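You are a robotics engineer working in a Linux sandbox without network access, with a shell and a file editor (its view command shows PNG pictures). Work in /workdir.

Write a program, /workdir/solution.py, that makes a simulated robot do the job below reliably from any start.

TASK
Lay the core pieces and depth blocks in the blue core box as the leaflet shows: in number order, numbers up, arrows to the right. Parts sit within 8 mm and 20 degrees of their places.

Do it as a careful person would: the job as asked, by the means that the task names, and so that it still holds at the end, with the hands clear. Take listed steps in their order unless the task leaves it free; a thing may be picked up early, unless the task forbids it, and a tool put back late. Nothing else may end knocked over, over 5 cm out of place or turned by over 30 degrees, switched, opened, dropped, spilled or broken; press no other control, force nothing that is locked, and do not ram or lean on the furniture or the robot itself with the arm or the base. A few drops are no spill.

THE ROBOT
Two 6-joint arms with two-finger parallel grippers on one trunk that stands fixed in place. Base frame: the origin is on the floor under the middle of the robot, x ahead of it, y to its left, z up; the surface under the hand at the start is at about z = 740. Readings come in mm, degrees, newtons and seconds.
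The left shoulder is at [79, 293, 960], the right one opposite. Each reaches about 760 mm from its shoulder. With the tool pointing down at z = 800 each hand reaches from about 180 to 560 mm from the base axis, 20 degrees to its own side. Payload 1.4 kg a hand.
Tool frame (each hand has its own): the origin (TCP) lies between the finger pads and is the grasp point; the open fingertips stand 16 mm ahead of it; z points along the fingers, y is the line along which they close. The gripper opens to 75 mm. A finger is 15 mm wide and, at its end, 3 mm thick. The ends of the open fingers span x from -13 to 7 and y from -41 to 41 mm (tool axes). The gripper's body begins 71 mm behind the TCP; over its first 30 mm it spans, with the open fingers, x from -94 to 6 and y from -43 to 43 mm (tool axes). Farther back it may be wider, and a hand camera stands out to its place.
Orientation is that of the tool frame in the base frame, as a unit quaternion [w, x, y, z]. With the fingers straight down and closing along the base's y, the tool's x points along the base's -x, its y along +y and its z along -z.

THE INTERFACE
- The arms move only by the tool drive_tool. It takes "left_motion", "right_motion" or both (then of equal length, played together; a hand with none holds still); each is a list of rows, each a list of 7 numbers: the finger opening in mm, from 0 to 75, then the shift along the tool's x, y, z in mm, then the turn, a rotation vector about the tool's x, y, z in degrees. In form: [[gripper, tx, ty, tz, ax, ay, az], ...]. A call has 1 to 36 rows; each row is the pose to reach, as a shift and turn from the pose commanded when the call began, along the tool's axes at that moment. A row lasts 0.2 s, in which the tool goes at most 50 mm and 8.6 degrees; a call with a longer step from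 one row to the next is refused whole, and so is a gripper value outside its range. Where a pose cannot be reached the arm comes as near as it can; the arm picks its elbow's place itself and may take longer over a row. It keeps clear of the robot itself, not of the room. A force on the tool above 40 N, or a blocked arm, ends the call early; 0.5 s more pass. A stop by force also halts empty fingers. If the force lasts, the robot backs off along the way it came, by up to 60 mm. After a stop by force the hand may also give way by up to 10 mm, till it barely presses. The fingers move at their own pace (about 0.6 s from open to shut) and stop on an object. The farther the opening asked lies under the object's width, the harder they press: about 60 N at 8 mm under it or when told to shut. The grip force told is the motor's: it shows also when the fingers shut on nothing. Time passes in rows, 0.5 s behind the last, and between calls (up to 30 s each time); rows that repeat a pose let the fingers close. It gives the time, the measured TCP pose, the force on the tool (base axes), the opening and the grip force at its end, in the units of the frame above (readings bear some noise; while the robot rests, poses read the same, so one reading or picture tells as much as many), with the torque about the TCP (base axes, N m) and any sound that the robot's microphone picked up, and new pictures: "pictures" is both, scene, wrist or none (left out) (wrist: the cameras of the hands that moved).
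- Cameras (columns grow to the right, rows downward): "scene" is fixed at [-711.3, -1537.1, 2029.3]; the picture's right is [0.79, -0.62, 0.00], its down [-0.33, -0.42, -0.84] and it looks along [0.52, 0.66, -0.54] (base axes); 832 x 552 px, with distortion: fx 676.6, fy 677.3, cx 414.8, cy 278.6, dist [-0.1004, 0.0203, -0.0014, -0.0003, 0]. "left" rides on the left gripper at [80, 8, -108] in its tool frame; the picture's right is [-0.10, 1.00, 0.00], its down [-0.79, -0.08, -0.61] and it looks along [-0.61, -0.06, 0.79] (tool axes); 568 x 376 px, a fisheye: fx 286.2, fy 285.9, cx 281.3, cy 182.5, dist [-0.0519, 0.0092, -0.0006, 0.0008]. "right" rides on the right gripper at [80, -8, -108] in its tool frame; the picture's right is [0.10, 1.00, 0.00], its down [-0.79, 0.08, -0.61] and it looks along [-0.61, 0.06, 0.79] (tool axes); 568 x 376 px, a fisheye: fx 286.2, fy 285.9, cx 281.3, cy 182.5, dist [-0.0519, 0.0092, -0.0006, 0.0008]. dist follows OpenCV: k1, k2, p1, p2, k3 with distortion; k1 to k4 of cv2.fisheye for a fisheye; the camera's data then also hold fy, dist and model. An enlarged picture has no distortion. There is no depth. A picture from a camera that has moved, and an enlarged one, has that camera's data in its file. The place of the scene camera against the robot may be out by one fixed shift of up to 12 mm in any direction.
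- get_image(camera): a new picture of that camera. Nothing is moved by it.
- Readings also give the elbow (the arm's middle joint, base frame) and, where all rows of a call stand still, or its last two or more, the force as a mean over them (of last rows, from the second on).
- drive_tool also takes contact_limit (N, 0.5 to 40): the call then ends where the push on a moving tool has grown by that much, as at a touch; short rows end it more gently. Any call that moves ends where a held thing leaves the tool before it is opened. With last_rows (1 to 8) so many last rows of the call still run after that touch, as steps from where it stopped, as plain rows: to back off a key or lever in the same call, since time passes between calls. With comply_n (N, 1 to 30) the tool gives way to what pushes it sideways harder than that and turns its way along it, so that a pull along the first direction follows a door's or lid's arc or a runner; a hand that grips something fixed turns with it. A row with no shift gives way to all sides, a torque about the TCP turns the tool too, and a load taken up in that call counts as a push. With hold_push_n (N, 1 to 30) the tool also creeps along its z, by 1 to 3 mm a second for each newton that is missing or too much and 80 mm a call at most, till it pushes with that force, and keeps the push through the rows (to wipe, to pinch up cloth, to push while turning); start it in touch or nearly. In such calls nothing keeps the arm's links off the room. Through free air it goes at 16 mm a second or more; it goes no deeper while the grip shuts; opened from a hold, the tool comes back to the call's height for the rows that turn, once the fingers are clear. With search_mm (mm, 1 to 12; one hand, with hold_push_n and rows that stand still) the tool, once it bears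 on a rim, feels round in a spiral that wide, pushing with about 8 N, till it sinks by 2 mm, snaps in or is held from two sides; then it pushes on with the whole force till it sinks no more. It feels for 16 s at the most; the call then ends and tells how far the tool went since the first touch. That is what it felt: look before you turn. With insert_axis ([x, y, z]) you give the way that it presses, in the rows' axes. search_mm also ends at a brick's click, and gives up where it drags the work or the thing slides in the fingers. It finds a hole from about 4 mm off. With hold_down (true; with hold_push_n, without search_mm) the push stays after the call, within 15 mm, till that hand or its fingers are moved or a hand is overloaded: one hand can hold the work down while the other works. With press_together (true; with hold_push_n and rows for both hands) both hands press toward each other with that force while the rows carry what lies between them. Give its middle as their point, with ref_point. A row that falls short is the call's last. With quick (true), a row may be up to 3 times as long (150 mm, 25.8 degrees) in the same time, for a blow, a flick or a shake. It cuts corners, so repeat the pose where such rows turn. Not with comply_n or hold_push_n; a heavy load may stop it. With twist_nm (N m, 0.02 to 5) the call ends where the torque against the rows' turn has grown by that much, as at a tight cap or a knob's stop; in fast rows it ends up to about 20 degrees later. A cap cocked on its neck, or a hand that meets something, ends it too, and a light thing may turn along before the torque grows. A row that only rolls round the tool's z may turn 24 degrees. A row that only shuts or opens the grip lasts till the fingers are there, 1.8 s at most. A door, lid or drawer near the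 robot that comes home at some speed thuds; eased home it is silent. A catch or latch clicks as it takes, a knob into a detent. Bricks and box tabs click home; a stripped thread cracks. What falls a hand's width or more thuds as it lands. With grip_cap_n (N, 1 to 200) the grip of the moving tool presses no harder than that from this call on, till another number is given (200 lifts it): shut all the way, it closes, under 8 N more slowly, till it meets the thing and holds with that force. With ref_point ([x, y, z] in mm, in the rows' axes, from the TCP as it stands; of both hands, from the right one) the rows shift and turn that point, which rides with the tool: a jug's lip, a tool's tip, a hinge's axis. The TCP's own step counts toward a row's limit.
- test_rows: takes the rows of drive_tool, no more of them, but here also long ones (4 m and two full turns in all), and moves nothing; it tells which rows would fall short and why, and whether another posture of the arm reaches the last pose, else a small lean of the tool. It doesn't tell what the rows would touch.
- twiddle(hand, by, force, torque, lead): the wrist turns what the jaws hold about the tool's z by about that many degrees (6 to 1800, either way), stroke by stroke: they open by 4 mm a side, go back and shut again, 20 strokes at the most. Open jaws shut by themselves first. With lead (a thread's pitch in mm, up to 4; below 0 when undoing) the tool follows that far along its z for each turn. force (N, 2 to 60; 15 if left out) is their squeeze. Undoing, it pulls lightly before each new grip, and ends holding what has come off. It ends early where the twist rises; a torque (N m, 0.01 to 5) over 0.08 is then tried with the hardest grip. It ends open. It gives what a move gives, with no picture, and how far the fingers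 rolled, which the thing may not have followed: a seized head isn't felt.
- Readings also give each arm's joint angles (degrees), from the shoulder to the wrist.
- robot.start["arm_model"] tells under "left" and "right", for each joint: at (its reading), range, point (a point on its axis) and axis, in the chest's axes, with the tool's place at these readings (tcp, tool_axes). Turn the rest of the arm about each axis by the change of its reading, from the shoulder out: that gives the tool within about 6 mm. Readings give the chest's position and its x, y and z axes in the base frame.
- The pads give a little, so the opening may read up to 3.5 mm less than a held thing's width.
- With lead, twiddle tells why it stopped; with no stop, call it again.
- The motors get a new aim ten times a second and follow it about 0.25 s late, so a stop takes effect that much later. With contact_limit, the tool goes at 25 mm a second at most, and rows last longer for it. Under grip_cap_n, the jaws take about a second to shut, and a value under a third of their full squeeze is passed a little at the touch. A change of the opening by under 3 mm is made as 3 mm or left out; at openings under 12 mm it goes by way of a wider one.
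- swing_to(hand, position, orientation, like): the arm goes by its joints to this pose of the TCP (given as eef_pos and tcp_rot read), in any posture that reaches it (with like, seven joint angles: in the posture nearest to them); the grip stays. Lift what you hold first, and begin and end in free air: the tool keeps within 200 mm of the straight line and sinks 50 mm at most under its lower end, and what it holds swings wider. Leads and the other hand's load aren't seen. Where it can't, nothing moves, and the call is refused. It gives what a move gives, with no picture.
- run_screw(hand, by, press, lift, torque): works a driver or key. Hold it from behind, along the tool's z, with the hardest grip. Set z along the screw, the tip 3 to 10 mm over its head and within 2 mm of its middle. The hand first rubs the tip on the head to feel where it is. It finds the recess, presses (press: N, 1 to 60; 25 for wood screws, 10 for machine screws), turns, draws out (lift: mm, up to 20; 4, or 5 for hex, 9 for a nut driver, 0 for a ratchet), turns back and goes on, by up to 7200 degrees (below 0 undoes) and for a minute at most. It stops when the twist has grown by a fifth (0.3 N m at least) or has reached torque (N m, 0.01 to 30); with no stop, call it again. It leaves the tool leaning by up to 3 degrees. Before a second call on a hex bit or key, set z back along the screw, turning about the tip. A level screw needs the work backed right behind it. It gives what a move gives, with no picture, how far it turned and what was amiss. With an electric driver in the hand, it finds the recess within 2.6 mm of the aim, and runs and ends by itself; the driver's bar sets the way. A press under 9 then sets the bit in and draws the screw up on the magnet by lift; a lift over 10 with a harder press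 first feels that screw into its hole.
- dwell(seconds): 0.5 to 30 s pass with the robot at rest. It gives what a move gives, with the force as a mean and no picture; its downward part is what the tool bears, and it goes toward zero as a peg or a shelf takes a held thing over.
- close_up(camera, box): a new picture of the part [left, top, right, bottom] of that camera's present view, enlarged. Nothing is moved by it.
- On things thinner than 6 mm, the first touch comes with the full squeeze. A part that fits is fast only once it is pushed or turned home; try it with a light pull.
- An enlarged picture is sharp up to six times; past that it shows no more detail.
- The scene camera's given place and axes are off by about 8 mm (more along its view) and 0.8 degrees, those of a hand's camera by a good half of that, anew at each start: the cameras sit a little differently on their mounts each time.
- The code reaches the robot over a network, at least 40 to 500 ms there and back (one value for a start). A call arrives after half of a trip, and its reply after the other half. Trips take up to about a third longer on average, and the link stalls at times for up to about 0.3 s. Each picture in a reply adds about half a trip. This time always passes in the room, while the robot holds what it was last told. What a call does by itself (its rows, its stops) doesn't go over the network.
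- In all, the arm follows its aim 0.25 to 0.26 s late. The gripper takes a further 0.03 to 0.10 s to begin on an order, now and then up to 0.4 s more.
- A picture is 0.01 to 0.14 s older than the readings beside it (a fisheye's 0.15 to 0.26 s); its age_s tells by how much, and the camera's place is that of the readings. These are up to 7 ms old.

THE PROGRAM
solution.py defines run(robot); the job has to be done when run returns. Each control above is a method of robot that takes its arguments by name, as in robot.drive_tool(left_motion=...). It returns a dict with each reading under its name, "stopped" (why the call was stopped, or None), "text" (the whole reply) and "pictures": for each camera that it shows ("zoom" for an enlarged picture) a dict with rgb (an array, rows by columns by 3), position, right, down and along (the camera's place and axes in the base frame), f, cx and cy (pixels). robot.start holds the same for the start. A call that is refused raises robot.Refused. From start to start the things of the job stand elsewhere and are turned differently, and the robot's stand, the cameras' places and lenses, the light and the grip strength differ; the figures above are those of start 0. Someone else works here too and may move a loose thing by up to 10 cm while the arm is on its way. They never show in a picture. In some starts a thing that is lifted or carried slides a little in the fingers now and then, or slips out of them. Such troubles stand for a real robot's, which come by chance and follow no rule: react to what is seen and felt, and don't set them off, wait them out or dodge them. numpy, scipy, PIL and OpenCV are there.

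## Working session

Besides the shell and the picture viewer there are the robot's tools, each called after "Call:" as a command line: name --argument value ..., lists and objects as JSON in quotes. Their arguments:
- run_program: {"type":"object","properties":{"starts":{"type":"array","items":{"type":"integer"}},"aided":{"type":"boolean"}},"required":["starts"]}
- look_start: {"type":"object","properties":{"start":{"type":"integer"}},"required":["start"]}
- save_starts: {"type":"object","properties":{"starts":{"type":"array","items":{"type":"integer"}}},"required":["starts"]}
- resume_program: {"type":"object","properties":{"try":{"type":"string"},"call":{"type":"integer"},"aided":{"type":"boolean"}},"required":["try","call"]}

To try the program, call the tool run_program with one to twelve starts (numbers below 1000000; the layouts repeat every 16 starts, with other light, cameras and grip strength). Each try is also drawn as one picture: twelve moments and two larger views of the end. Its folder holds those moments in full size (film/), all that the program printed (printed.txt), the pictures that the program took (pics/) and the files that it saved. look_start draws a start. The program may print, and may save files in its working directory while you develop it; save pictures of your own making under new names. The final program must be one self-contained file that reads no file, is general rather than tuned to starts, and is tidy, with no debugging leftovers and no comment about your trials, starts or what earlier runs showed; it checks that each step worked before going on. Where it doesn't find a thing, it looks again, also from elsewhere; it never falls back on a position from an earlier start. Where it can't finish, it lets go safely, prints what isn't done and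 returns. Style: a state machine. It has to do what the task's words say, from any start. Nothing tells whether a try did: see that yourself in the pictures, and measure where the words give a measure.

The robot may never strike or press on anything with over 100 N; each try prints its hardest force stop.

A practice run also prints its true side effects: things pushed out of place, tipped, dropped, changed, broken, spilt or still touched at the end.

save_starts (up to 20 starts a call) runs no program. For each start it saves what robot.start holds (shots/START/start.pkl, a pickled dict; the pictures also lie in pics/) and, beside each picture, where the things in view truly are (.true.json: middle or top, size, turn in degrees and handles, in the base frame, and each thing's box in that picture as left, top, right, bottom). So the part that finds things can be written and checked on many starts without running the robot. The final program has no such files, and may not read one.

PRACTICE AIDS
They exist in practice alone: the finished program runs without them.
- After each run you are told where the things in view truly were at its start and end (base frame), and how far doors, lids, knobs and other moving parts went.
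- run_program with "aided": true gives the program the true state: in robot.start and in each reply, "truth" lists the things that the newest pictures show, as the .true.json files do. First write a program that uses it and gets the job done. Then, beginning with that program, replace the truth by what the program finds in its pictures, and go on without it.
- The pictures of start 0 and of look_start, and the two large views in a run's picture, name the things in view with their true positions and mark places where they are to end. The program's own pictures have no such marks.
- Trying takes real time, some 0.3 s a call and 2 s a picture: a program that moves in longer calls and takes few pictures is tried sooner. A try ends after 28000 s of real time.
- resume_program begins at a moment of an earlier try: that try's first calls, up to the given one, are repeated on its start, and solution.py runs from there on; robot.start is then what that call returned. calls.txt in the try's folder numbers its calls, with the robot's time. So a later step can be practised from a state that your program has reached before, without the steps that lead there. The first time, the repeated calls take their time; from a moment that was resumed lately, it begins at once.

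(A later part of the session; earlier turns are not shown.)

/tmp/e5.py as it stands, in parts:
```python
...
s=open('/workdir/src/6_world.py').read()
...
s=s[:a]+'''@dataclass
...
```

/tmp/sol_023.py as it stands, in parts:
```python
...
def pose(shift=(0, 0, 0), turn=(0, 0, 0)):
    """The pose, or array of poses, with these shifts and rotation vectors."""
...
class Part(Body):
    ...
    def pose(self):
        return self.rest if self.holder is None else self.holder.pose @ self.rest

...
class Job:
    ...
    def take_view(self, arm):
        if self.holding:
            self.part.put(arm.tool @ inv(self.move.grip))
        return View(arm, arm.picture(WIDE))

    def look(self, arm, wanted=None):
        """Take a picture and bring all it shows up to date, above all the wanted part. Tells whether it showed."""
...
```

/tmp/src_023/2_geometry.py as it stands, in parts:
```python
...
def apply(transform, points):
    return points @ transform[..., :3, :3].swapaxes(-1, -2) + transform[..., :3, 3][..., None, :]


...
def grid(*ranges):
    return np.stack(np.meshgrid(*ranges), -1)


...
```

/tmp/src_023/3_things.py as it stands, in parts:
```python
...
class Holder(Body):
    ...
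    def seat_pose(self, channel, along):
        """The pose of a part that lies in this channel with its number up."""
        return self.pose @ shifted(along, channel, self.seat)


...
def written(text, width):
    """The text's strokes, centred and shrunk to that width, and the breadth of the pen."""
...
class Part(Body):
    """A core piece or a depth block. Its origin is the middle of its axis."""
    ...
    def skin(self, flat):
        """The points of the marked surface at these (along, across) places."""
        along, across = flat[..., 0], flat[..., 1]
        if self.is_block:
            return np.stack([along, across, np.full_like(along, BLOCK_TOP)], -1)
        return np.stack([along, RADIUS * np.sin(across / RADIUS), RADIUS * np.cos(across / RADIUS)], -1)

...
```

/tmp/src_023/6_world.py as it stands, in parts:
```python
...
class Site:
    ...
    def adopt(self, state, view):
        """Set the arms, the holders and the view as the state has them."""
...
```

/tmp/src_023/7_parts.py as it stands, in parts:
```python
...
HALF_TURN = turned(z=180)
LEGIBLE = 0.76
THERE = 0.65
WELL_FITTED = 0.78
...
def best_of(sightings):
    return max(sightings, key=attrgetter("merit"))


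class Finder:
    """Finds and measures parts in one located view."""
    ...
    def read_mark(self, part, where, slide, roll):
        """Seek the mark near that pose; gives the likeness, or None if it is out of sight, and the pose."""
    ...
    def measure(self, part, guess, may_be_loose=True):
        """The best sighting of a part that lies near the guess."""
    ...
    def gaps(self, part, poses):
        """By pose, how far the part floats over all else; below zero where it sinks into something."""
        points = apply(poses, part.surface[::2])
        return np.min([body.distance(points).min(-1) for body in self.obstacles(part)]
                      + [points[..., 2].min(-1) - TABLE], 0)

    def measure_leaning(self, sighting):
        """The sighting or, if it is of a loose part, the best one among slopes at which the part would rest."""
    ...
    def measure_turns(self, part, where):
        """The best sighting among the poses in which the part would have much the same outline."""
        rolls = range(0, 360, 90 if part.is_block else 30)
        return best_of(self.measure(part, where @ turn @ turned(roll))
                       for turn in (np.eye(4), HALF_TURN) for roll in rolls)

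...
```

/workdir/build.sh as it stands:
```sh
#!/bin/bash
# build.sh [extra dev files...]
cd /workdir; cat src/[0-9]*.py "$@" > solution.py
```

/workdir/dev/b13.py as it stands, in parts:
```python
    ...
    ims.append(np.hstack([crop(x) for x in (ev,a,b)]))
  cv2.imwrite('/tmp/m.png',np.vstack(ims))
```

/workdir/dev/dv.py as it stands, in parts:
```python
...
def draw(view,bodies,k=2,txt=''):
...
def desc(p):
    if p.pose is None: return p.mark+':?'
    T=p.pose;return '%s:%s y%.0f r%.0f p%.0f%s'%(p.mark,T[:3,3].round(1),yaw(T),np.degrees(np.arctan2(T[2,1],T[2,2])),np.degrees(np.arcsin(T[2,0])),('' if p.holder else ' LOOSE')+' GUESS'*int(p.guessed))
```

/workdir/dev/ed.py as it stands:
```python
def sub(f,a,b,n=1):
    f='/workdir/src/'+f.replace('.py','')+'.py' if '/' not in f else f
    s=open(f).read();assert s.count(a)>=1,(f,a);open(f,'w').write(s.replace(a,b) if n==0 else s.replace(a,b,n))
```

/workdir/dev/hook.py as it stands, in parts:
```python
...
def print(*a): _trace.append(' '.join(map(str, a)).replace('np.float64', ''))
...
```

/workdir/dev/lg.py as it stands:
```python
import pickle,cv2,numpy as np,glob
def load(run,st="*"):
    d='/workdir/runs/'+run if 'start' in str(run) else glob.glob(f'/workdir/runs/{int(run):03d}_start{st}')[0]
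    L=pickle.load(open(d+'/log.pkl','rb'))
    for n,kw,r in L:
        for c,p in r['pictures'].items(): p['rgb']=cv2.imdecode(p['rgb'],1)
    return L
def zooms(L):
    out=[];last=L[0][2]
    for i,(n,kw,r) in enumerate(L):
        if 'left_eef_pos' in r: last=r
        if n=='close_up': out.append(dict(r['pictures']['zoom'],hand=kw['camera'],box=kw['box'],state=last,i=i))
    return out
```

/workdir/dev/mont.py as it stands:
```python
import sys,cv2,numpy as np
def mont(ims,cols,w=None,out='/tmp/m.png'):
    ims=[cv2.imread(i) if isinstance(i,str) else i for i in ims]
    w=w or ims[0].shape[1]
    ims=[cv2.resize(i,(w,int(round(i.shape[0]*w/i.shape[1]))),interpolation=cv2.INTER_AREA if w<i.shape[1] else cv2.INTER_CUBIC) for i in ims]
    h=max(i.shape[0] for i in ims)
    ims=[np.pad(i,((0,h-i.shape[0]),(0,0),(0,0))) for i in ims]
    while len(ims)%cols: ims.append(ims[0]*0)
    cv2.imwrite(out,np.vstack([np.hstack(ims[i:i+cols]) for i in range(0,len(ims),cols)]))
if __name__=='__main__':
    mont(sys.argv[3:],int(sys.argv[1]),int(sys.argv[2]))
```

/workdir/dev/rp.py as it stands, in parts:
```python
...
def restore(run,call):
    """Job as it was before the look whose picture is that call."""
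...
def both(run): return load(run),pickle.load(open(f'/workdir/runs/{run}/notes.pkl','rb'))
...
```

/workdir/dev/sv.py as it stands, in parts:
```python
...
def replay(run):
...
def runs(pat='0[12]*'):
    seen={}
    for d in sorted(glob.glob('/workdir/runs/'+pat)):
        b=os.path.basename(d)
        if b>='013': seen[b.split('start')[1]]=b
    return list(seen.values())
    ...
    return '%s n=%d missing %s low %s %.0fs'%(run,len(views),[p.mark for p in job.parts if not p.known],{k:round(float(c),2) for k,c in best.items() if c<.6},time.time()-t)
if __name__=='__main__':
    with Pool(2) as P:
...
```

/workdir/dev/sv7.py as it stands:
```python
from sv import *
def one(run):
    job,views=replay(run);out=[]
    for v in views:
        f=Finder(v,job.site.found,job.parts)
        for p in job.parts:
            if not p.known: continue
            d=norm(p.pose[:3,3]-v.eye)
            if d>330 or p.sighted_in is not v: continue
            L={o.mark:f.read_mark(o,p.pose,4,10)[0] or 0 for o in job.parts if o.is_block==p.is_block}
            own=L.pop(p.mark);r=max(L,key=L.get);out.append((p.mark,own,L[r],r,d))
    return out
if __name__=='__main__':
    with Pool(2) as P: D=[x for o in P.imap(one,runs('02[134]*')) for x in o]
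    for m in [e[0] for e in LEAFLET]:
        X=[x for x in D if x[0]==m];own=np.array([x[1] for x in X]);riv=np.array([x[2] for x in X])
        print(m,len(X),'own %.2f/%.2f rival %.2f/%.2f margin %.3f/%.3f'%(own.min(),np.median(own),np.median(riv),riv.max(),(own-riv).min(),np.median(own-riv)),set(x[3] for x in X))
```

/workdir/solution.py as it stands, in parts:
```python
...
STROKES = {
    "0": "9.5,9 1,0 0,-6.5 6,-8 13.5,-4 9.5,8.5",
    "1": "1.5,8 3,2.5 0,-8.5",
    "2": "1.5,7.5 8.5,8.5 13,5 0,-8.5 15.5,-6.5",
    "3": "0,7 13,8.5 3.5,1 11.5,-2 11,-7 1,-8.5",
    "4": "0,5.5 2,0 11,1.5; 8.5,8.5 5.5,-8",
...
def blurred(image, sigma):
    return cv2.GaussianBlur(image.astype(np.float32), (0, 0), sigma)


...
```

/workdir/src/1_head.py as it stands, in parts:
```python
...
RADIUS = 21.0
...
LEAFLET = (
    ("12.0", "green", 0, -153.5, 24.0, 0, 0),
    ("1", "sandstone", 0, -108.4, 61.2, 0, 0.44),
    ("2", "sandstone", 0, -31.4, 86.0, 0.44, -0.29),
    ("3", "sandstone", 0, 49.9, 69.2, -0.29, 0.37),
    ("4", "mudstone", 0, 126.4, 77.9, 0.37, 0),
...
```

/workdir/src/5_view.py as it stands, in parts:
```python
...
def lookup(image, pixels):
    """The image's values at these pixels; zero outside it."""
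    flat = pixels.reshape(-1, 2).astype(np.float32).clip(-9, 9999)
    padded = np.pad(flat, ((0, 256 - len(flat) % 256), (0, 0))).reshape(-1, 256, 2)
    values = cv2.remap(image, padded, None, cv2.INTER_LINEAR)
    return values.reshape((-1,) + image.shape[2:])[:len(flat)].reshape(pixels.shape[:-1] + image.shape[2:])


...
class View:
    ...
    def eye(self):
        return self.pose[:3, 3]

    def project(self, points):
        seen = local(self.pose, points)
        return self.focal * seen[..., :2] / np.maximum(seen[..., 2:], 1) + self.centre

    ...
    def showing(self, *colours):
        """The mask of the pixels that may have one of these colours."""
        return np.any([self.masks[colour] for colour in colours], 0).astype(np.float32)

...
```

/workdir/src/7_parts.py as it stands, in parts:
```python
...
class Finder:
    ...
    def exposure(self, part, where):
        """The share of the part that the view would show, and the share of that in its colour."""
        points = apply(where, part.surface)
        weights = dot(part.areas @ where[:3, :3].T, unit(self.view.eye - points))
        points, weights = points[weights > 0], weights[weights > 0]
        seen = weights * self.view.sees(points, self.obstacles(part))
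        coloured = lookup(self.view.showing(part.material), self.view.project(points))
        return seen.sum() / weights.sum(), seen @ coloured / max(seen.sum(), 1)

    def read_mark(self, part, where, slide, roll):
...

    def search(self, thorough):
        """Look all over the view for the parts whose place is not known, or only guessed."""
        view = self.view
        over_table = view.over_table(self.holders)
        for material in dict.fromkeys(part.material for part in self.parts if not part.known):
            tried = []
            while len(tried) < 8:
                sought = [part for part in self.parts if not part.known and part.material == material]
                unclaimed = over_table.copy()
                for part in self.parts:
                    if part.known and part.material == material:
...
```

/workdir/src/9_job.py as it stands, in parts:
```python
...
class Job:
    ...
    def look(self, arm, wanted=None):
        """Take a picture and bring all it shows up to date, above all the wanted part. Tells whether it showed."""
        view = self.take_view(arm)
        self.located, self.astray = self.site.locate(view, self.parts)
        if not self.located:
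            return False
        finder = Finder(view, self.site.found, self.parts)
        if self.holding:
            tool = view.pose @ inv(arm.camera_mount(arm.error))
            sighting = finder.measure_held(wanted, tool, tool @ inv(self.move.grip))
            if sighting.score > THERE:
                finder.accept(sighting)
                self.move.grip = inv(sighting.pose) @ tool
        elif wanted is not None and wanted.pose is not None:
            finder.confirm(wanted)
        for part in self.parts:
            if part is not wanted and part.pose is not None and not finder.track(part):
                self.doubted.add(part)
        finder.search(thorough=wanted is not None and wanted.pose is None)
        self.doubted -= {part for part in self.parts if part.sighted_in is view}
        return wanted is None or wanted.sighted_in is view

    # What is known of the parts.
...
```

```bash
cd /workdir; python3 - <<'EOF'
import sys;sys.path.insert(0,'dev')
from ed import sub
sub('7_parts','''        """The share of the part that the view would show, and the share of that in its colour."""
''','''        """The share of the part that the view would show, and the share of that in its colour.

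        Glare may spoil a colour, so an unmistakable mark counts for half.
        """
''')
sub('7_parts','''        coloured = lookup(self.view.showing(part.material), self.view.project(points))
        return seen.sum() / weights.sum(), seen @ coloured / max(seen.sum(), 1)
''','''        coloured = seen @ lookup(self.view.showing(part.material), self.view.project(points)) / max(seen.sum(), 1)
        return seen.sum() / weights.sum(), 0.5 if coloured < 0.5 and self.unmistakable(part, where) else coloured

    def unmistakable(self, part, where):
        """Whether the part's mark is legible at that pose and fits there clearly better than any other."""
        likeness = self.read_mark(part, where, 4, 10)[0] or 0
        rivals = (other for other in self.parts if other is not part and other.is_block == part.is_block)
        return likeness > LEGIBLE and all((self.read_mark(other, where, 4, 10)[0] or 0) < likeness - 0.03
                                          for other in rivals)
''')
sub('7_parts','''    def search(self, thorough):
        """Look all over the view for the parts whose place is not known, or only guessed."""
''','''    def scan_channels(self):
        """Seek the parts that are not known by their marks alone, along every channel."""
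        sought = [part for part in self.parts if not part.known]
        seats = [(holder.seat_pose(channel, 0) @ turn, round(holder.half_length))
                 for holder in self.holders for channel in holder.channels for turn in (np.eye(4), HALF_TURN)]
        for part, (seat, slide) in product(sought, seats):
            likeness, guess = self.read_mark(part, seat, slide, 40)
            if not part.known and (likeness or 0) > 0.68:
                sighting = self.measure(part, guess, may_be_loose=False)
                if (sighting.score > THERE and self.unmistakable(part, sighting.pose)
                        and self.gaps(part, sighting.pose) > -6):
                    self.adopt(sighting, sought)

    def search(self, thorough):
        """Look all over the view for the parts whose place is not known, or only guessed."""
''')
sub('9_job','''        finder.search(thorough=wanted is not None and wanted.pose is None)
''','''        finder.search(thorough=wanted is not None and wanted.pose is None)
        if wanted is not None and wanted.pose is None:
            finder.scan_channels()
''')
EOF
./build.sh; cd dev; python3 - <<'EOF'
from ed import sub
f='/workdir/dev/sv.py'
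sub(f,"""    best={}
""","""    best={};before=[p.mark for p in job.parts if not p.known];t1=time.time()
    if before:
        for v in views: Finder(v,job.site.found,job.parts).scan_channels()
        run+=' scanned for %s %.1fs'%(before,time.time()-t1)
""")
EOF
GAIN=1.3 python3 sv.py '02[134]*' | cut -c1-190; echo; GAIN=0.65 python3 sv.py '02[134]*'| cut -c1-190
```

```text
021_start50 n=10 missing [] low {} 14s
021_start52 scanned for ['11'] 3.7s n=10 missing ['11'] low {'12.4': 0.02, '12.7': 0.5} 19s
021_start53 n=10 missing [] low {'12.0': 0.58} 13s
021_start56 n=10 missing [] low {} 10s
021_start57 n=11 missing [] low {'12.7': 0.5} 13s
021_start59 n=10 missing [] low {'12.0': 0.51, '12.4': 0.5, '12.7': 0.4} 14s
023_start200 n=10 missing [] low {} 9s
023_start201 scanned for ['12.4', '8', '12.9'] 9.9s n=11 missing ['12.9'] low {'12.4': 0.5, '12.7': 0.5} 24s
023_start202 scanned for ['12.4', '8', '9', '12.7'] 9.1s n=11 missing [] low {'12.4': 0.5, '12.7': 0.5} 24s
023_start203 n=10 missing [] low {'12.0': 0.52, '12.7': 0.52} 12s
023_start204 n=10 missing [] low {'12.7': 0.56} 11s
024_start205 n=10 missing [] low {'12.0': 0.54, '12.7': 0.5} 11s
024_start206 n=10 missing [] low {'12.0': 0.45, '6': 0.54, '12.7': 0.45, '12': 0.54} 10s
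024_start207 n=10 missing [] low {} 11s
024_start208 n=10 missing [] low {} 10s
024_start209 n=10 missing [] low {} 11s
024_start210 n=10 missing [] low {} 11s

021_start50 n=10 missing [] low {} 10s
021_start52 scanned for ['9', '11'] 6.2s n=10 missing ['11'] low {'7': 0.5, '8': 0.5} 20s
021_start53 n=10 missing [] low {'12.0': 0.57} 9s
021_start56 n=10 missing [] low {} 9s
021_start57 scanned for ['9'] 1.9s n=11 missing [] low {'7': 0.5, '9': 0.5, '12.7': 0.5} 15s
021_start59 scanned for ['7', '8', '9'] 6.9s n=10 missing [] low {'12.0': 0.49, '7': 0.5, '9': 0.5, '12.7': 0.38} 22s
023_start200 n=10 missing [] low {} 11s
023_start201 scanned for ['12.4', '8', '9', '12.9'] 11.2s n=11 missing ['12.9'] low {'12.4': 0.5, '7': 0.5, '8': 0.5, '9': 0.54, '12.7': 0.5} 25s
023_start202 scanned for ['12.0', '6', '12.4', '8', '9', '12', '12.9'] 13.9s n=11 missing ['12.9'] low {'1': 0.55, '12.4': 0.12, '7': 0.11, '8': 0.47, '9': 0.5, '12.7': 0.37} 24s
023_start203 n=10 missing [] low {'12.0': 0.49, '7': 0.59, '12.7': 0.38} 13s
023_start204 n=10 missing [] low {'12.7': 0.59} 13s
024_start205 scanned for ['7', '9'] 3.8s n=10 missing [] low {'7': 0.5, '9': 0.5, '12.7': 0.5} 17s
024_start206 n=10 missing [] low {'12.0': 0.45, '6': 0.54, '12.7': 0.45, '12': 0.52} 11s
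024_start207 n=10 missing [] low {} 12s
024_start208 n=10 missing [] low {} 10s
024_start209 n=10 missing [] low {} 11s
024_start210 n=10 missing [] low {} 10s
```

```bash
cd /workdir/dev; cat > sv8.py <<'EOF'
from sv import *
def one(run):
    job,views=replay(run);out=[]
    for p in job.parts:
        if not p.known or not p.is_block: continue
        v=p.sighted_in;f=Finder(v,job.site.found,job.parts);l,w=f.read_mark(p,p.pose,4,10)
        if (l or 0)<.8: continue
        h,wd=p.template.shape;flat=grid(np.arange(wd*2)-wd+.5,np.arange(h*2)-h+.5)/4
        out.append((p.mark,lookup(f.grey,v.project(apply(w,p.skin(flat))))))
    return out
if __name__=='__main__':
    with Pool(2) as P: D=[x for o in P.imap(one,runs('02[34]*')) for x in o]
    pickle.dump(D,open('/tmp/blockmarks.pkl','wb'));rows=[]
    for e in LEAFLET:
        if '.' not in e[0]: continue
        X=[(x-x.mean())/x.std() for m,x in D if m==e[0]];t=Part(*e).template
        ims=[np.clip(160+50*x,0,255).astype(np.uint8) for x in X[:4]+[np.mean(X,0)]]+[cv2.resize(np.clip(200+200*t,0,255).astype(np.uint8),X[0].shape[::-1])]
        rows.append(np.hstack([cv2.resize(np.rot90(i[::-1],-1),None,fx=1.6,fy=1.6) for i in ims]))
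    cv2.imwrite('/tmp/m.png',np.vstack(rows))
EOF
python3 sv8.py; python3 - <<'EOF'
import sys;sys.path.insert(0,'/workdir/dev')
from sv import *
job,views=replay('021_start52');mont([draw(v,job.site.found+job.parts,.7) for v in views[2:5]+views[-3:]],3)
import shutil;shutil.copy('/tmp/m.png','/tmp/m2.png')
EOF
python3 sv8.py
```

```text
(no output)
```

View /tmp/m.png

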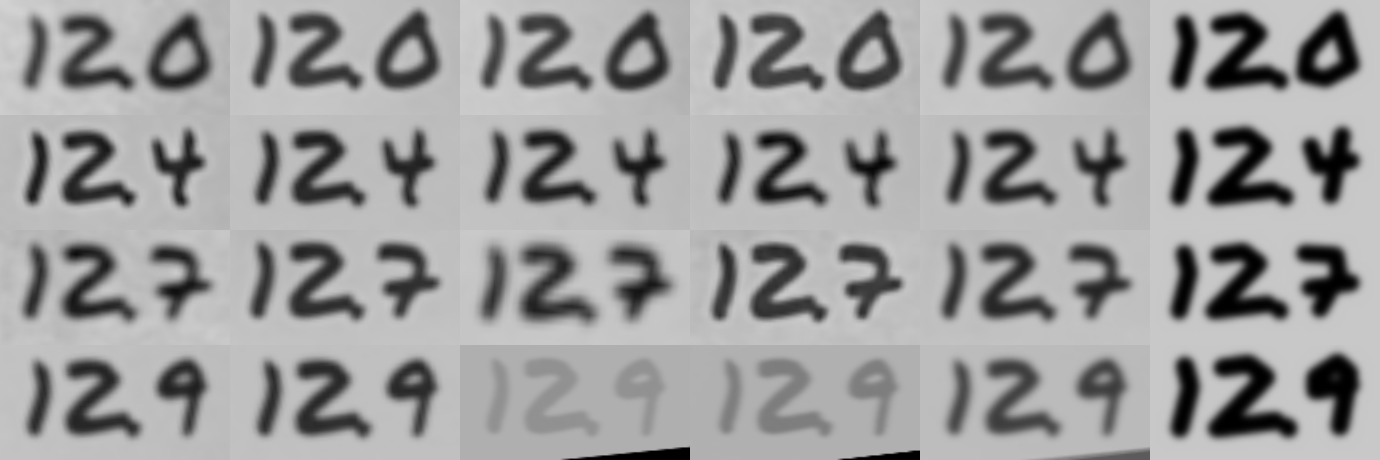

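View /tmp/m2.png

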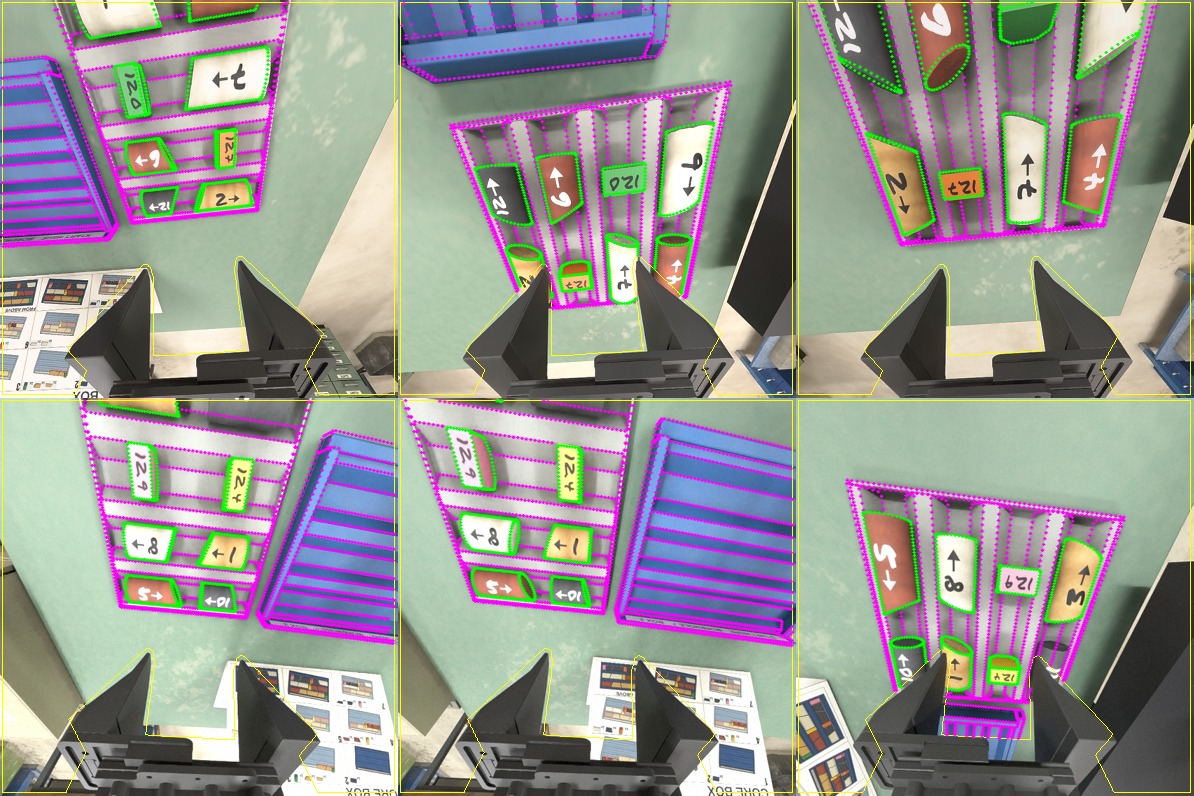

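```bash
cd /workdir/dev; cat > sv9.py <<'EOF'
from dv import *
import solution as S
from itertools import product as pr
D=[(m,x) for m,x in pickle.load(open('/tmp/blockmarks.pkl','rb')) if np.ptp(x[:,-4:])+np.ptp(x[:,:4])<.6 and np.ptp(x[-3:])+np.ptp(x[:3])<1.2]
D=[(m,cv2.copyMakeBorder(cv2.resize(x,None,fx=.5,fy=.5,interpolation=cv2.INTER_AREA),4,4,4,4,cv2.BORDER_REPLICATE)) for m,x in D];print(len(D))
B=['12.0','12.4','12.7','12.9']
def tpl(mark,width,pen,dot_x,dot_w,fixed=None):
    strokes,cursor=[],0.
    for ch in mark:
        g=[np.array([p.split(',') for p in s.split()],float)+(cursor,0) for s in (STROKES[ch] if ch!='.' else '%f,-8 %f,-8.5'%(dot_x,dot_x+.5)).split(';')]
        strokes+=g;cursor=np.vstack(g)[:,0].max()+7+(dot_w if ch=='.' else 0)
    span=cursor-7;scale=fixed or width/(span+4.6)
    strokes=[((s-(span/2,0))*scale)[:,::-1]*(-1,1)-(1,0) for s in strokes]
    half=np.array((9,18));c=np.zeros(half[::-1]*20,np.float32)
    cv2.polylines(c,[np.round((s+half)*10-.5).astype(np.int32) for s in strokes],False,1,round(pen*scale*10))
    t=-cv2.GaussianBlur(cv2.resize(c,None,fx=.2,fy=.2,interpolation=cv2.INTER_AREA),(0,0),1);return t-blurred(t,14)
def conf(*a):
    T=[tpl(m,*a) for m in B];C=np.zeros((4,4))
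    for i,m in enumerate(B):
        C[i]=np.mean([[cv2.matchTemplate(x-blurred(x,14),t,cv2.TM_CCOEFF_NORMED).max() for t in T] for k,x in D if k==m][:4],0)
    return C
np.set_printoptions(precision=3)
print(conf(29.5,4.6,-4,0))
R=[]
for a in pr((28.5,29,29.5,30),(3.6,4,4.6),(-4,-3),(0,1,2)):
    C=conf(*a);R.append((np.diag(C).mean(),(np.diag(C)-(C-np.eye(4)).max(1)).min(),a))
for f,a in pr((.55,.565,.58,.6),pr((3.6,4,4.6),(-4,-3),(0,1,2))):
    C=conf(0,*a,f);R.append((np.diag(C).mean(),(np.diag(C)-(C-np.eye(4)).max(1)).min(),(0,*a,f)))
for r in sorted(R)[::-1][:8]: print(r)
print(conf(*max(R)[2]))
EOF
python3 sv9.py
```

```text
33
[[0.921 0.701 0.71  0.702]
 [0.738 0.876 0.828 0.744]
 [0.764 0.807 0.94  0.744]
 [0.813 0.883 0.807 0.896]]
(np.float64(0.9354289621114731), np.float64(0.052405476570129395), (0, 4, -4, 1, 0.55))
(np.float64(0.9324203580617905), np.float64(0.05434924364089966), (0, 3.6, -4, 1, 0.55))
(np.float64(0.9302131831645966), np.float64(0.046955645084381104), (0, 4.6, -4, 1, 0.55))
(np.float64(0.9293191581964493), np.float64(0.05250847339630127), (0, 4, -3, 0, 0.55))
(np.float64(0.9287648051977158), np.float64(0.052647173404693604), (0, 4, -4, 0, 0.55))
(np.float64(0.9282491654157639), np.float64(0.04498863220214844), (29, 4, -4, 1))
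(np.float64(0.9277302026748657), np.float64(0.040595948696136475), (29, 4, -4, 2))
(np.float64(0.9260372221469879), np.float64(0.05431234836578369), (0, 3.6, -3, 0, 0.55))
[[0.924 0.718 0.709 0.728]
 [0.724 0.924 0.836 0.849]
 [0.735 0.818 0.945 0.802]
 [0.77  0.896 0.816 0.949]]
```

```bash
cd /workdir/dev; sed -i '/^print(conf(29.5/,$d' sv9.py; cat >> sv9.py <<'EOF'
R=[]
for f,a in pr((.52,.53,.54,.55,.56),pr((4,4.3,4.6),(-4,-3.5,-3),(0,1))):
    C=conf(0,*a,f);R.append((round(np.diag(C).mean(),3),round((np.diag(C)-(C-np.eye(4)).max(1)).min(),3),(0,*a,f)))
for r in sorted(R)[::-1][:6]+[r for r in sorted(R)[::-1] if r[2][1]==4.6 and r[2][3]==0][:3]: print(r)
print(conf(*max(R)[2]))
EOF
python3 sv9.py
```

```text
33
(np.float64(0.938), np.float64(0.049), (0, 4, -4, 1, 0.54))
(np.float64(0.938), np.float64(0.047), (0, 4, -3.5, 1, 0.54))
(np.float64(0.938), np.float64(0.045), (0, 4.3, -4, 1, 0.54))
(np.float64(0.937), np.float64(0.045), (0, 4.3, -3.5, 1, 0.54))
(np.float64(0.935), np.float64(0.052), (0, 4, -4, 1, 0.55))
(np.float64(0.935), np.float64(0.049), (0, 4.3, -4, 1, 0.55))
(np.float64(0.929), np.float64(0.044), (0, 4.6, -3, 0, 0.54))
(np.float64(0.927), np.float64(0.044), (0, 4.6, -3.5, 0, 0.55))
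(np.float64(0.925), np.float64(0.041), (0, 4.6, -3.5, 0, 0.54))
[[0.932 0.72  0.708 0.714]
 [0.741 0.935 0.849 0.862]
 [0.751 0.822 0.951 0.808]
 [0.789 0.887 0.815 0.936]]
```

```bash
cd /workdir; python3 - <<'EOF'
import sys;sys.path.insert(0,'dev')
from ed import sub
sub('1_head','"-4,-8 -3.5,-8.5"','"-3,-8 -2.5,-8.5"')
sub('3_things','''def written(text, width):
    """The text's strokes, centred and shrunk to that width, and the breadth of the pen."""''','''def written(text, size, width):
    """The text's strokes, centred and of that size or shrunk to that width, and the breadth of the pen."""''')
sub('3_things','scale = min(1.0, width / (span + 4.6))','scale = min(size, width / (span + 4.6))')
sub('3_things','written(self.mark, 29.5)','written(self.mark, 0.545, 2 * RADIUS)')
sub('3_things','written(self.mark, 21 * squeeze)','written(self.mark, 1.0, 21 * squeeze)')
EOF
./build.sh; cd dev; python3 sv7.py | grep '^12\.'; GAIN=1.3 python3 sv.py '023*0[12]' | cut -c1-190; echo; GAIN=0.65 python3 sv.py '023*0[12]'| cut -c1-190; cat b8.py
```

```text
12.0 17 own 0.10/0.91 rival 0.71/0.74 margin -0.082/0.197 {'12.9', '12.7', '12.4'}
12.4 17 own 0.89/0.91 rival 0.84/0.87 margin 0.051/0.065 {'12.9'}
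12.7 17 own 0.12/0.93 rival 0.81/0.84 margin -0.090/0.120 {'12.9', '12.0', '12.4'}
12.9 17 own 0.92/0.93 rival 0.89/0.89 margin 0.038/0.049 {'12.4'}
023_start201 scanned for ['12.4', '8', '12.9'] 8.6s n=11 missing [] low {'12.4': 0.5, '12.7': 0.5} 23s
023_start202 scanned for ['12.4', '8', '9', '12.7'] 8.9s n=11 missing [] low {'12.4': 0.5, '12.7': 0.5} 25s

023_start201 scanned for ['12.4', '8', '9', '12.9'] 11.4s n=11 missing [] low {'12.4': 0.5, '7': 0.5, '8': 0.5, '9': 0.54, '12.7': 0.5, '12.9': 0.5} 24s
023_start202 scanned for ['12.0', '6', '12.4', '8', '9', '12', '12.9'] 13.8s n=11 missing [] low {'1': 0.55, '12.4': 0.12, '7': 0.11, '8': 0.47, '9': 0.5, '12.7': 0.37, '12.9': 0.5} 25s
from rp import *
import re,os,solution,importlib.util
from multiprocessing import Pool
sp=importlib.util.spec_from_file_location('old',sys.argv[1]);old=importlib.util.module_from_spec(sp);sys.modules['old']=old;sp.loader.exec_module(old)
import rp
def one(d):
    name=os.path.basename(d);run=both(name);out=[];n=0
    cs=[int(l.split()[1]) for l in open(d+'/trace.txt') if l.startswith('   look') and re.search('LOOSE|GUESS|NOT SEEN',l)]
    if name=='019_start33': cs=[c for c in cs if c<112 or c>240]
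    for c in cs[:30]:
        res=[]
        for m in (old,solution):
            rp.Job=m.Job;rp.Move=m.Move
            job,arm,w=restore(run,c)
            t=time.time();job.look(arm,w);res.append(([p.pose for p in job.parts],[desc(p) for p in job.parts],time.time()-t))
        n+=1
        for a,b,da,db in zip(res[0][0],res[1][0],res[0][1],res[1][1]):
            if (a is None)!=(b is None) or a is not None and (norm(difference(a,b)[:3])>3 or norm(difference(a,b)[3:])>6): out.append('  %d %s => %s (%.1f>%.1fs)'%(c,da,db,res[0][2],res[1][2]))
    return name+' %d\n'%n+re.sub(' +',' ','\n'.join(out))
with Pool(2) as P:
    for l in P.imap(one,[d for d in sorted(glob.glob('../runs/'+sys.argv[2]+'*')) if os.path.exists(d+'/log.pkl')]): print(l.strip(),flush=True)
```

```bash
cd /workdir; ./build.sh dev/hook.py; cd dev; (python3 b8.py /tmp/sol_023.py '0[12][12789]' > /tmp/b8.txt 2>&1 &) ; sleep 20; cd ..; ./build.sh; sleep 540; cat /tmp/b8.txt
```

```text
011_start0 8
011_start2 26
011_start6 30
011_start7 6
012_start2 1
012_start6 0
017_start19 0
017_start26 0
017_start29 0
017_start30 0
017_start31 0
018_start32 8
018_start38 2
018_start42 0
019_start33 22
019_start39 30
019_start44 28
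 35 12.0:[415.9 167.3 766. ] y-91 r-44 p0 => 12.0:[416.2 167.6 764.2] y89 r120 p-0 GUESS (6.8>7.0s)
021_start50 1
021_start52 14
021_start53 0
021_start56 0
021_start57 5
 29 9:? => 9:[232.5 220.7 765. ] y91 r-1 p-0 (6.8>0.4s)
 39 9:[232.9 221.6 765. ] y90 r5 p-0 GUESS => 9:[232.9 221.1 764.9] y90 r-7 p-0 GUESS (22.7>26.1s)
```

```bash
sleep 240; tail -n +23 /tmp/b8.txt; pgrep -f b8.py | head -1; cd /workdir/dev; cat rp.py b14.py
```

```text
021_start57 5
 29 9:? => 9:[232.5 220.7 765. ] y91 r-1 p-0 (6.8>0.4s)
 39 9:[232.9 221.6 765. ] y90 r5 p-0 GUESS => 9:[232.9 221.1 764.9] y90 r-7 p-0 GUESS (22.7>26.1s)
021_start59 5
 27 7:? => 7:[307.4 429.1 765.1] y-91 r1 p0 (35.8>19.8s)
 27 9:? => 9:[238. 313.6 765. ] y89 r-1 p-0 (35.8>19.8s)
 29 7:? => 7:[306.8 429.1 765.2] y-91 r-0 p0 (48.0>37.8s)
 37 7:? => 7:[306.6 429.1 765.2] y-91 r0 p-0 (13.5>17.5s)
022_start33 17
 335 8:? => 8:[ 385.1 -308.6 772.9] y-105 r24 p-13 LOOSE (6.2>2.6s)
022_start39 20
 322 12.4:[ 389.9 -281.1 764. ] y175 r102 p-74 LOOSE GUESS => 12.4:[ 390.6 -280.6 764.9] y180 r17 p-68 LOOSE (3.4>3.2s)
11439
from dv import *
class R: pass
def restore(run,call):
    """Job as it was before the look whose picture is that call."""
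    L=load(run) if isinstance(run,str) else run[0]; N=pickle.load(open(f'/workdir/runs/{run}/notes.pkl','rb')) if isinstance(run,str) else run[1]
    n=[n for n in N if n[0]<=call][-1]
    r=R();r.start=L[0][2];job=Job(r);s=job.site
    s.state,s.covariance=n[2].copy(),n[3].copy();s.placed=[s.holders[i] for i in n[4]]
    for a in job.arms:
        a.reply=[x[2] for x in L[:call] if 'left_eef_pos' in x[2]][-1];a.error=s.state[s.slots[a]];a.knows_fingers=s.covariance[s.slots[a][12],s.slots[a][12]]<4
        a.picture=lambda box:L[call][2]['pictures']['zoom']
    for h in s.placed:
        x,y,w=s.state[s.slots[h]];h.pose=pose((x,y,TABLE),(0,0,w))
    for p,(rest,h) in zip(job.parts,n[5]): p.rest=rest;p.holder=None if h is None else s.holders[h]
    arm=job.arms[n[1]=='right']
    for i,p in enumerate(job.parts): p.guessed=n[8][i] if len(n)>8 else (p.pose is not None and lean_of(p.pose)>80)
    if n[6] is not None:
        job.holding=True;job.part=job.parts[n[6][0]];job.move=Move(0,arm,n[6][1],42,None,None,True)
    w=n[7]
    if isinstance(w,tuple): w=n[6][0] if n[6] is not None else None
    return job,arm,None if w is None else job.parts[w]
def both(run): return load(run),pickle.load(open(f'/workdir/runs/{run}/notes.pkl','rb'))
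if __name__=='__main__':
    run=both(sys.argv[1]);ims=[]
    for c in map(int,sys.argv[2:]):
        job,arm,w=restore(run,c);before={p:desc(p) for p in job.parts};t=time.time();v=job.take_view(arm);job.take_view=lambda a:v;ok=job.look(arm,w)
        print(c,'FAIL' if not job.located else ok,'doubt',[p.mark for p in job.doubted],'%.1fs'%(time.time()-t),'; '.join(desc(p) for p in job.parts if p.sighted_in is not None or (p.pose is None and before[p]!=desc(p))))
        ims.append(draw(v,job.site.found+job.parts,2 if len(sys.argv)<5 else 1.25,str(c)))
    mont(ims,1 if len(sys.argv)<5 else 2)
from rp import *
ims=[];cache={}
for a in sys.argv[1:]:
    name,c=a.split('/');c=int(c);run=cache.get(name) or cache.setdefault(name,both(name))
    job,arm,w=restore(run,c);v=job.take_view(arm);job.take_view=lambda a:v
    ms=Finder.measure_leaning
    def ml(self,s):
        r=ms(self,s)
        if r.score>.6:
            o=(r.part.rest,r.part.holder);r.part.put(r.pose,r.holder);print('    ',round(r.score,2),r.read,desc(r.part),np.round(self.exposure(r.part,r.pose),2),self.gaps(r.part,r.pose).round(1));r.part.rest,r.part.holder=o
        return r
    Finder.measure_leaning=ml;t=time.time();job.look(arm,w);Finder.measure_leaning=ms
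    print(a,'%.1fs'%(time.time()-t),desc(w))
    im=draw(v,[p for p in job.parts if p.guessed or p is w],2,a)
    if w.pose is not None:
        u=(v.project(w.pose[:3,3])*2);im=cv2.getRectSubPix(im,(500,500),tuple(map(float,u)));cv2.putText(im,a,(5,25),0,.7,(0,0,255),2)
    ims.append(cv2.resize(im,(440,440)))
mont(ims,3)
```

```bash
cd /workdir/dev; python3 b14.py 019_start44/35 021_start57/39 022_start39/322 021_start59/29; tail -n +37 /tmp/b8.txt
```

```text
     0.73 False 12.0:[417.1 167.1 765.1] y90 r-90 p0 [1. 1.] -3.5
     0.77 False 12.0:[416.2 167.6 764.2] y89 r120 p-0 [1. 1.] -3.8
019_start44/35 8.4s 12.0:[416.2 167.6 764.2] y89 r120 p-0 GUESS
     0.7 False 9:[627.6 126.1 766.9] y-173 r12 p-8 LOOSE [0.6 0.9] 2.7
     0.88 False 9:[604.7 129.5 779. ] y-146 r177 p-51 LOOSE [0.7 0.9] -1.0
     0.75 False 9:[620.4 127.4 771.3] y-166 r-60 p-25 LOOSE [0.6 0.9] 1.8
     0.85 False 9:[612.2 127.5 772.1] y-156 r-136 p-34 LOOSE [0.7 0.9] 0.3
     0.86 False 9:[233.  221.6 765.2] y90 r-58 p0 [0.7 0.9] 0.5
     0.61 False 9:[244.7 220.5 800.9] y-90 r-118 p-0 LOOSE [0.7 0.8] 12.0
     0.91 False 9:[232.9 221.1 764.9] y90 r-7 p-0 [0.8 0.9] 0.4
021_start57/39 44.2s 9:[232.9 221.1 764.9] y90 r-7 p-0 GUESS
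     0.76 False 12.4:[ 391.9 -280.9  774.4] y160 r180 p84 LOOSE GUESS [1. 1.] 2.6
     0.86 True 12.4:[ 390.6 -280.6  764.9] y180 r17 p-68 LOOSE GUESS [1. 1.] 0.5
022_start39/322 3.6s 12.4:[ 390.6 -280.6  764.9] y180 r17 p-68 LOOSE
     0.97 True 7:[306.8 429.1 765.2] y-91 r-0 p0 [1.  0.9] 0.5
     0.9 False 9:[237.7 313.5 765.1] y89 r-1 p0 [0.4 0.9] 0.3
     0.72 False 9:[245.5 320.9 786.9] y110 r-176 p-46 LOOSE [0.4 0.8] 2.3
021_start59/29 36.4s 7:[306.8 429.1 765.2] y-91 r-0 p0
 41 12.0:[374.6 216.1 773.6] y96 r2 p-51 LOOSE GUESS => 12.0:[374.7 214.8 778.3] y96 r2 p-58 LOOSE GUESS (3.0>3.0s)
 59 12.0:[373.6 216.3 775.1] y-83 r-7 p29 LOOSE => 12.0:[369.8 225.6 765. ] y-89 r-11 p-0 (3.8>0.4s)
```

View /tmp/m.png

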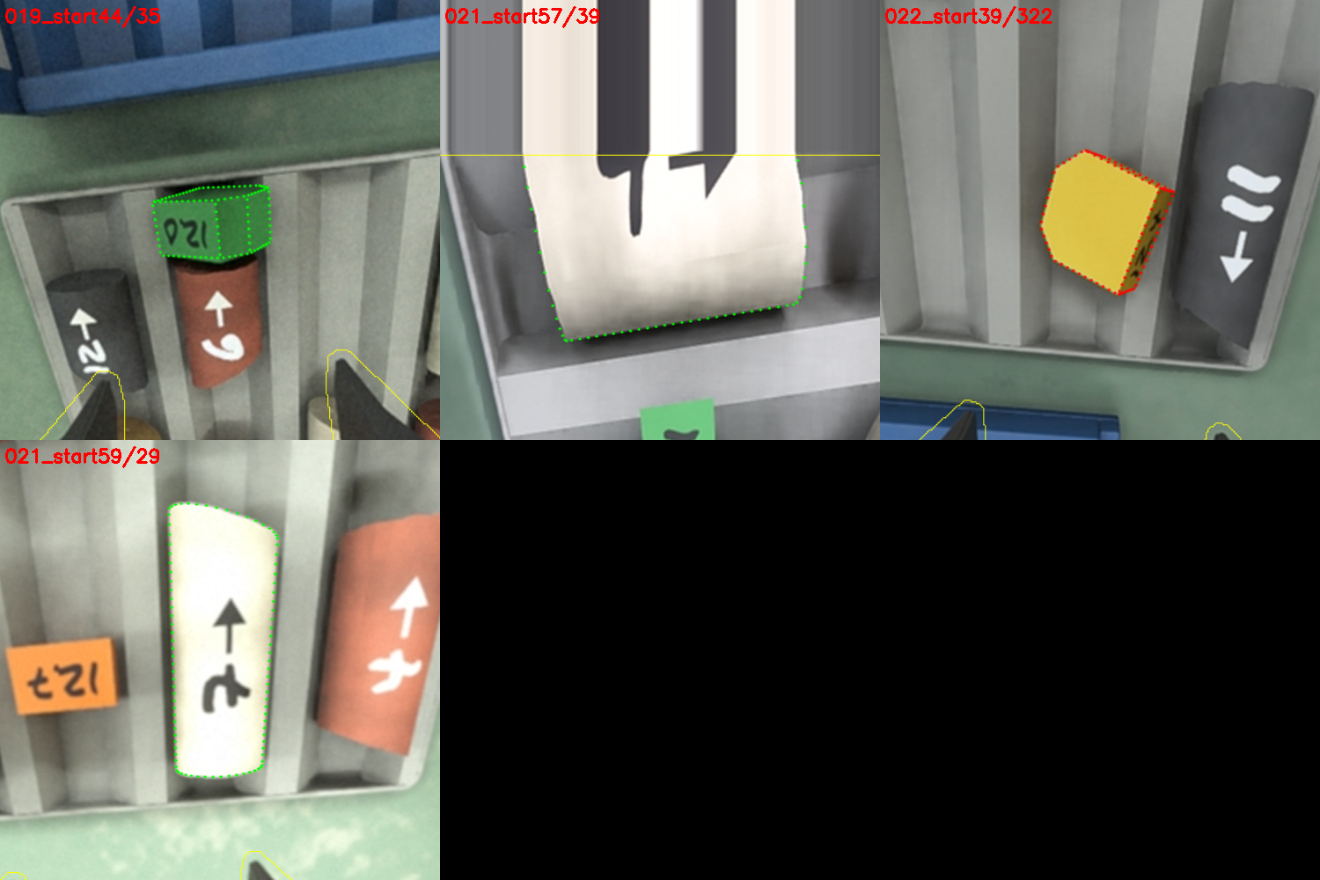

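```bash
cd /workdir/dev; tail -n +34 /tmp/b8.txt; cat > b17.py <<'EOF'
from rp import *
import importlib.util,rp,solution
sp=importlib.util.spec_from_file_location('old','/tmp/sol_023.py');old=importlib.util.module_from_spec(sp);sys.modules['old']=old;sp.loader.exec_module(old)
ims=[]
for a in sys.argv[1:]:
    name,c=a.split('/');c=int(c);run=both(name);res=[]
    for m in (old,solution):
        rp.Job=m.Job;job,arm,w=restore(run,c);v=job.take_view(arm);job.take_view=lambda a:v;job.look(arm,w);res.append((m,job,v,w))
        im=draw(v,[w],2,a);u=v.project(w.pose[:3,3])*2;ims.append(cv2.resize(cv2.getRectSubPix(im,(300,300),tuple(map(float,u))),(600,600)))
    for _,_,_,w0 in res:
        print(a,desc(w0))
        for m,job,v,w in res:
            f=m.Finder(v,job.site.found,job.parts);s=f.measure(w,w0.pose);print('    ',m.__name__,f.read_mark(w,w0.pose,2,6)[0],f.read_mark(w,w0.pose,8,6)[0],s.score,s.read)
mont(ims,2)
EOF
python3 b17.py 019_start44/35 022_start45/59
```

```text
 322 12.4:[ 389.9 -281.1 764. ] y175 r102 p-74 LOOSE GUESS => 12.4:[ 390.6 -280.6 764.9] y180 r17 p-68 LOOSE (3.4>3.2s)
022_start45 30
 37 12.0:[374.4 217.4 772.1] y-85 r88 p47 LOOSE GUESS => 12.0:[374. 215.1 776. ] y-83 r-4 p31 LOOSE (3.7>3.8s)
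 41 12.0:[374.6 216.1 773.6] y96 r2 p-51 LOOSE GUESS => 12.0:[374.7 214.8 778.3] y96 r2 p-58 LOOSE GUESS (3.0>3.0s)
 59 12.0:[373.6 216.3 775.1] y-83 r-7 p29 LOOSE => 12.0:[369.8 225.6 765. ] y-89 r-11 p-0 (3.8>0.4s)
022_start51 24
019_start44/35 12.0:[415.9 167.3 766. ] y-91 r-44 p0
     old 0.9038074 0.8820421 0.9279702598459912 True
     solution 0.9021767 0.88227826 0.9261981840570921 True
019_start44/35 12.0:[416.2 167.6 764.2] y89 r120 p-0 GUESS
     old None None 0.7783896148615367 False
     solution None None 0.7783896148615367 False
022_start45/59 12.0:[373.6 216.3 775.1] y-83 r-7 p29 LOOSE
     old 0.921028 0.90504587 0.9703301859653735 True
     solution 0.921175 0.905024 0.9707312635647345 True
022_start45/59 12.0:[369.8 225.6 765. ] y-89 r-11 p-0
     old 0.7216324 0.7229818 0 True
     solution 0.7658786 0.7669945 0.7058805430451064 True
```

View /tmp/m.png

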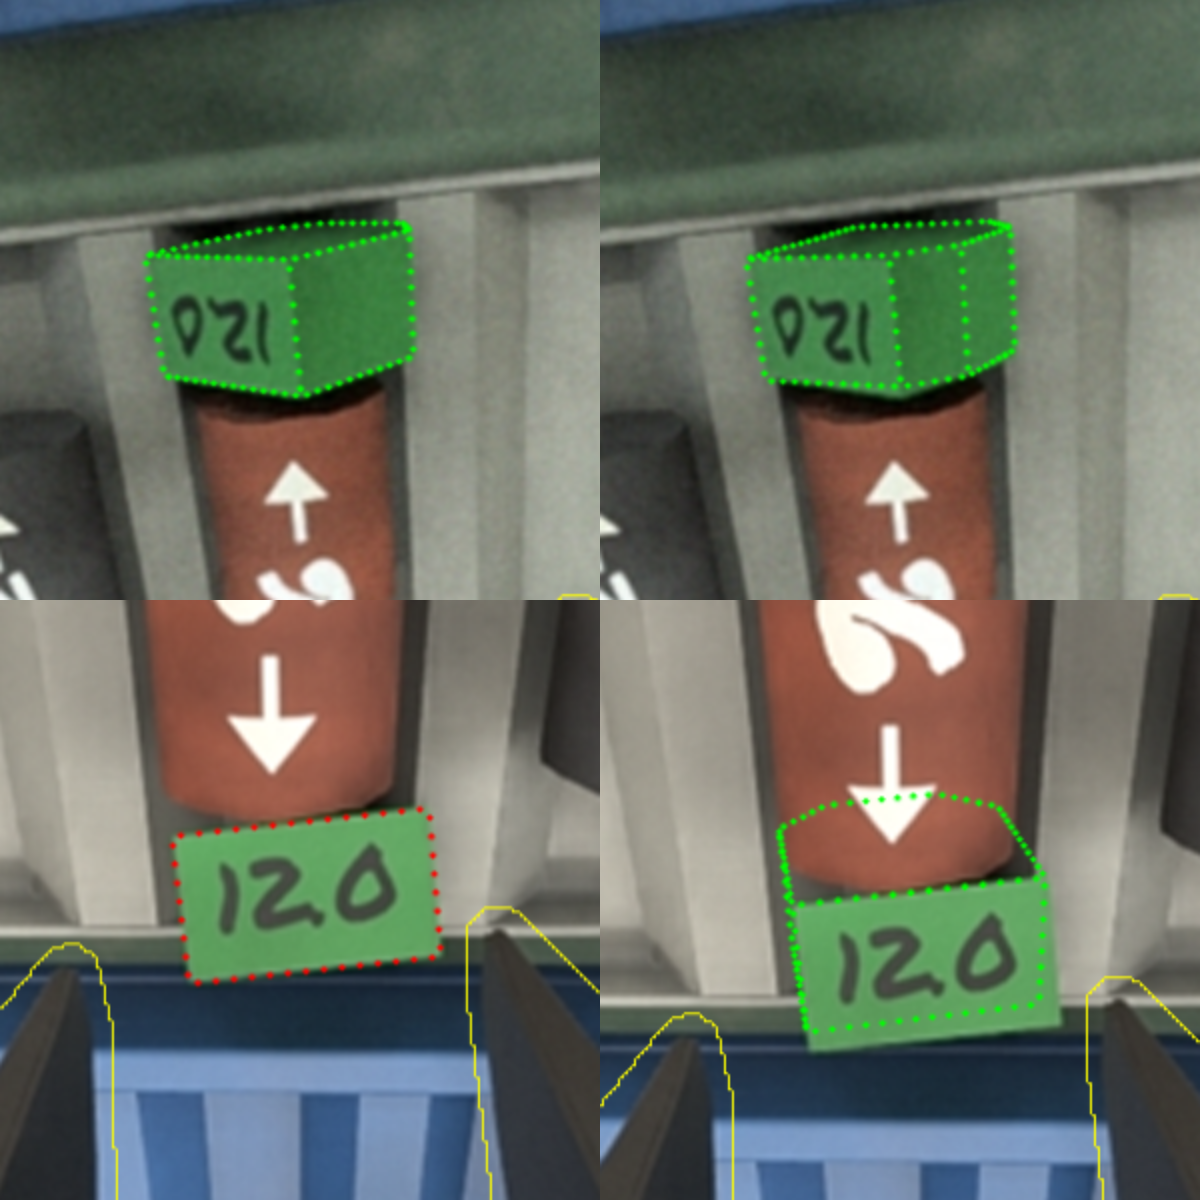

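```bash
cd /workdir; tail -n 3 /tmp/b8.txt; python3 - <<'EOF'
import sys;sys.path.insert(0,'dev')
from ed import sub
sub('7_parts','''        """The sighting or, if it is of a loose part, the best one among slopes at which the part would rest."""
        if sighting.holder is not None and sighting.score > THERE:
''','''        """The sighting or, unless it is well seated, the best one among slopes at which the part would rest."""
        if sighting.holder is not None and sighting.score > WELL_FITTED:
''')
sub('7_parts','''        for other in sightings:
            gap = self.gaps(part, other.pose)
            other.score -= max(0, (gap - 3) / 100, (-gap - 3) / 40)
''','''        for other in sightings:
            if other is not sighting or sighting.holder is None:
                gap = self.gaps(part, other.pose)
                other.score -= max(0, (gap - 3) / 100, (-gap - 3) / 40)
''')
sub('7_parts','''        return best_of([level, self.measure_leaning(self.measure_turns(part, tumbled.pose))])
''','''        return best_of([level] + [self.measure_leaning(self.measure_turns(part, rough.pose))
                                  for rough in (level, tumbled)])
''')
EOF
./build.sh; cd dev; python3 b17.py 019_start44/35 022_start45/59
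```

```text
 41 12.0:[374.6 216.1 773.6] y96 r2 p-51 LOOSE GUESS => 12.0:[374.7 214.8 778.3] y96 r2 p-58 LOOSE GUESS (3.0>3.0s)
 59 12.0:[373.6 216.3 775.1] y-83 r-7 p29 LOOSE => 12.0:[369.8 225.6 765. ] y-89 r-11 p-0 (3.8>0.4s)
022_start51 24
019_start44/35 12.0:[415.9 167.3 766. ] y-91 r-44 p0
     old 0.9038074 0.8820421 0.9279702598459912 True
     solution 0.9021767 0.88227826 0.9261981840570921 True
019_start44/35 12.0:[416.2 167.6 764.2] y89 r120 p-0 GUESS
     old None None 0.7783896148615367 False
     solution None None 0.7783896148615367 False
022_start45/59 12.0:[373.6 216.3 775.1] y-83 r-7 p29 LOOSE
     old 0.921028 0.90504587 0.9703301859653735 True
     solution 0.921175 0.905024 0.9707312635647345 True
022_start45/59 12.0:[369.8 225.6 765. ] y-89 r-11 p-0
     old 0.7216324 0.7229818 0 True
     solution 0.7658786 0.7669945 0.7058805430451064 True
```

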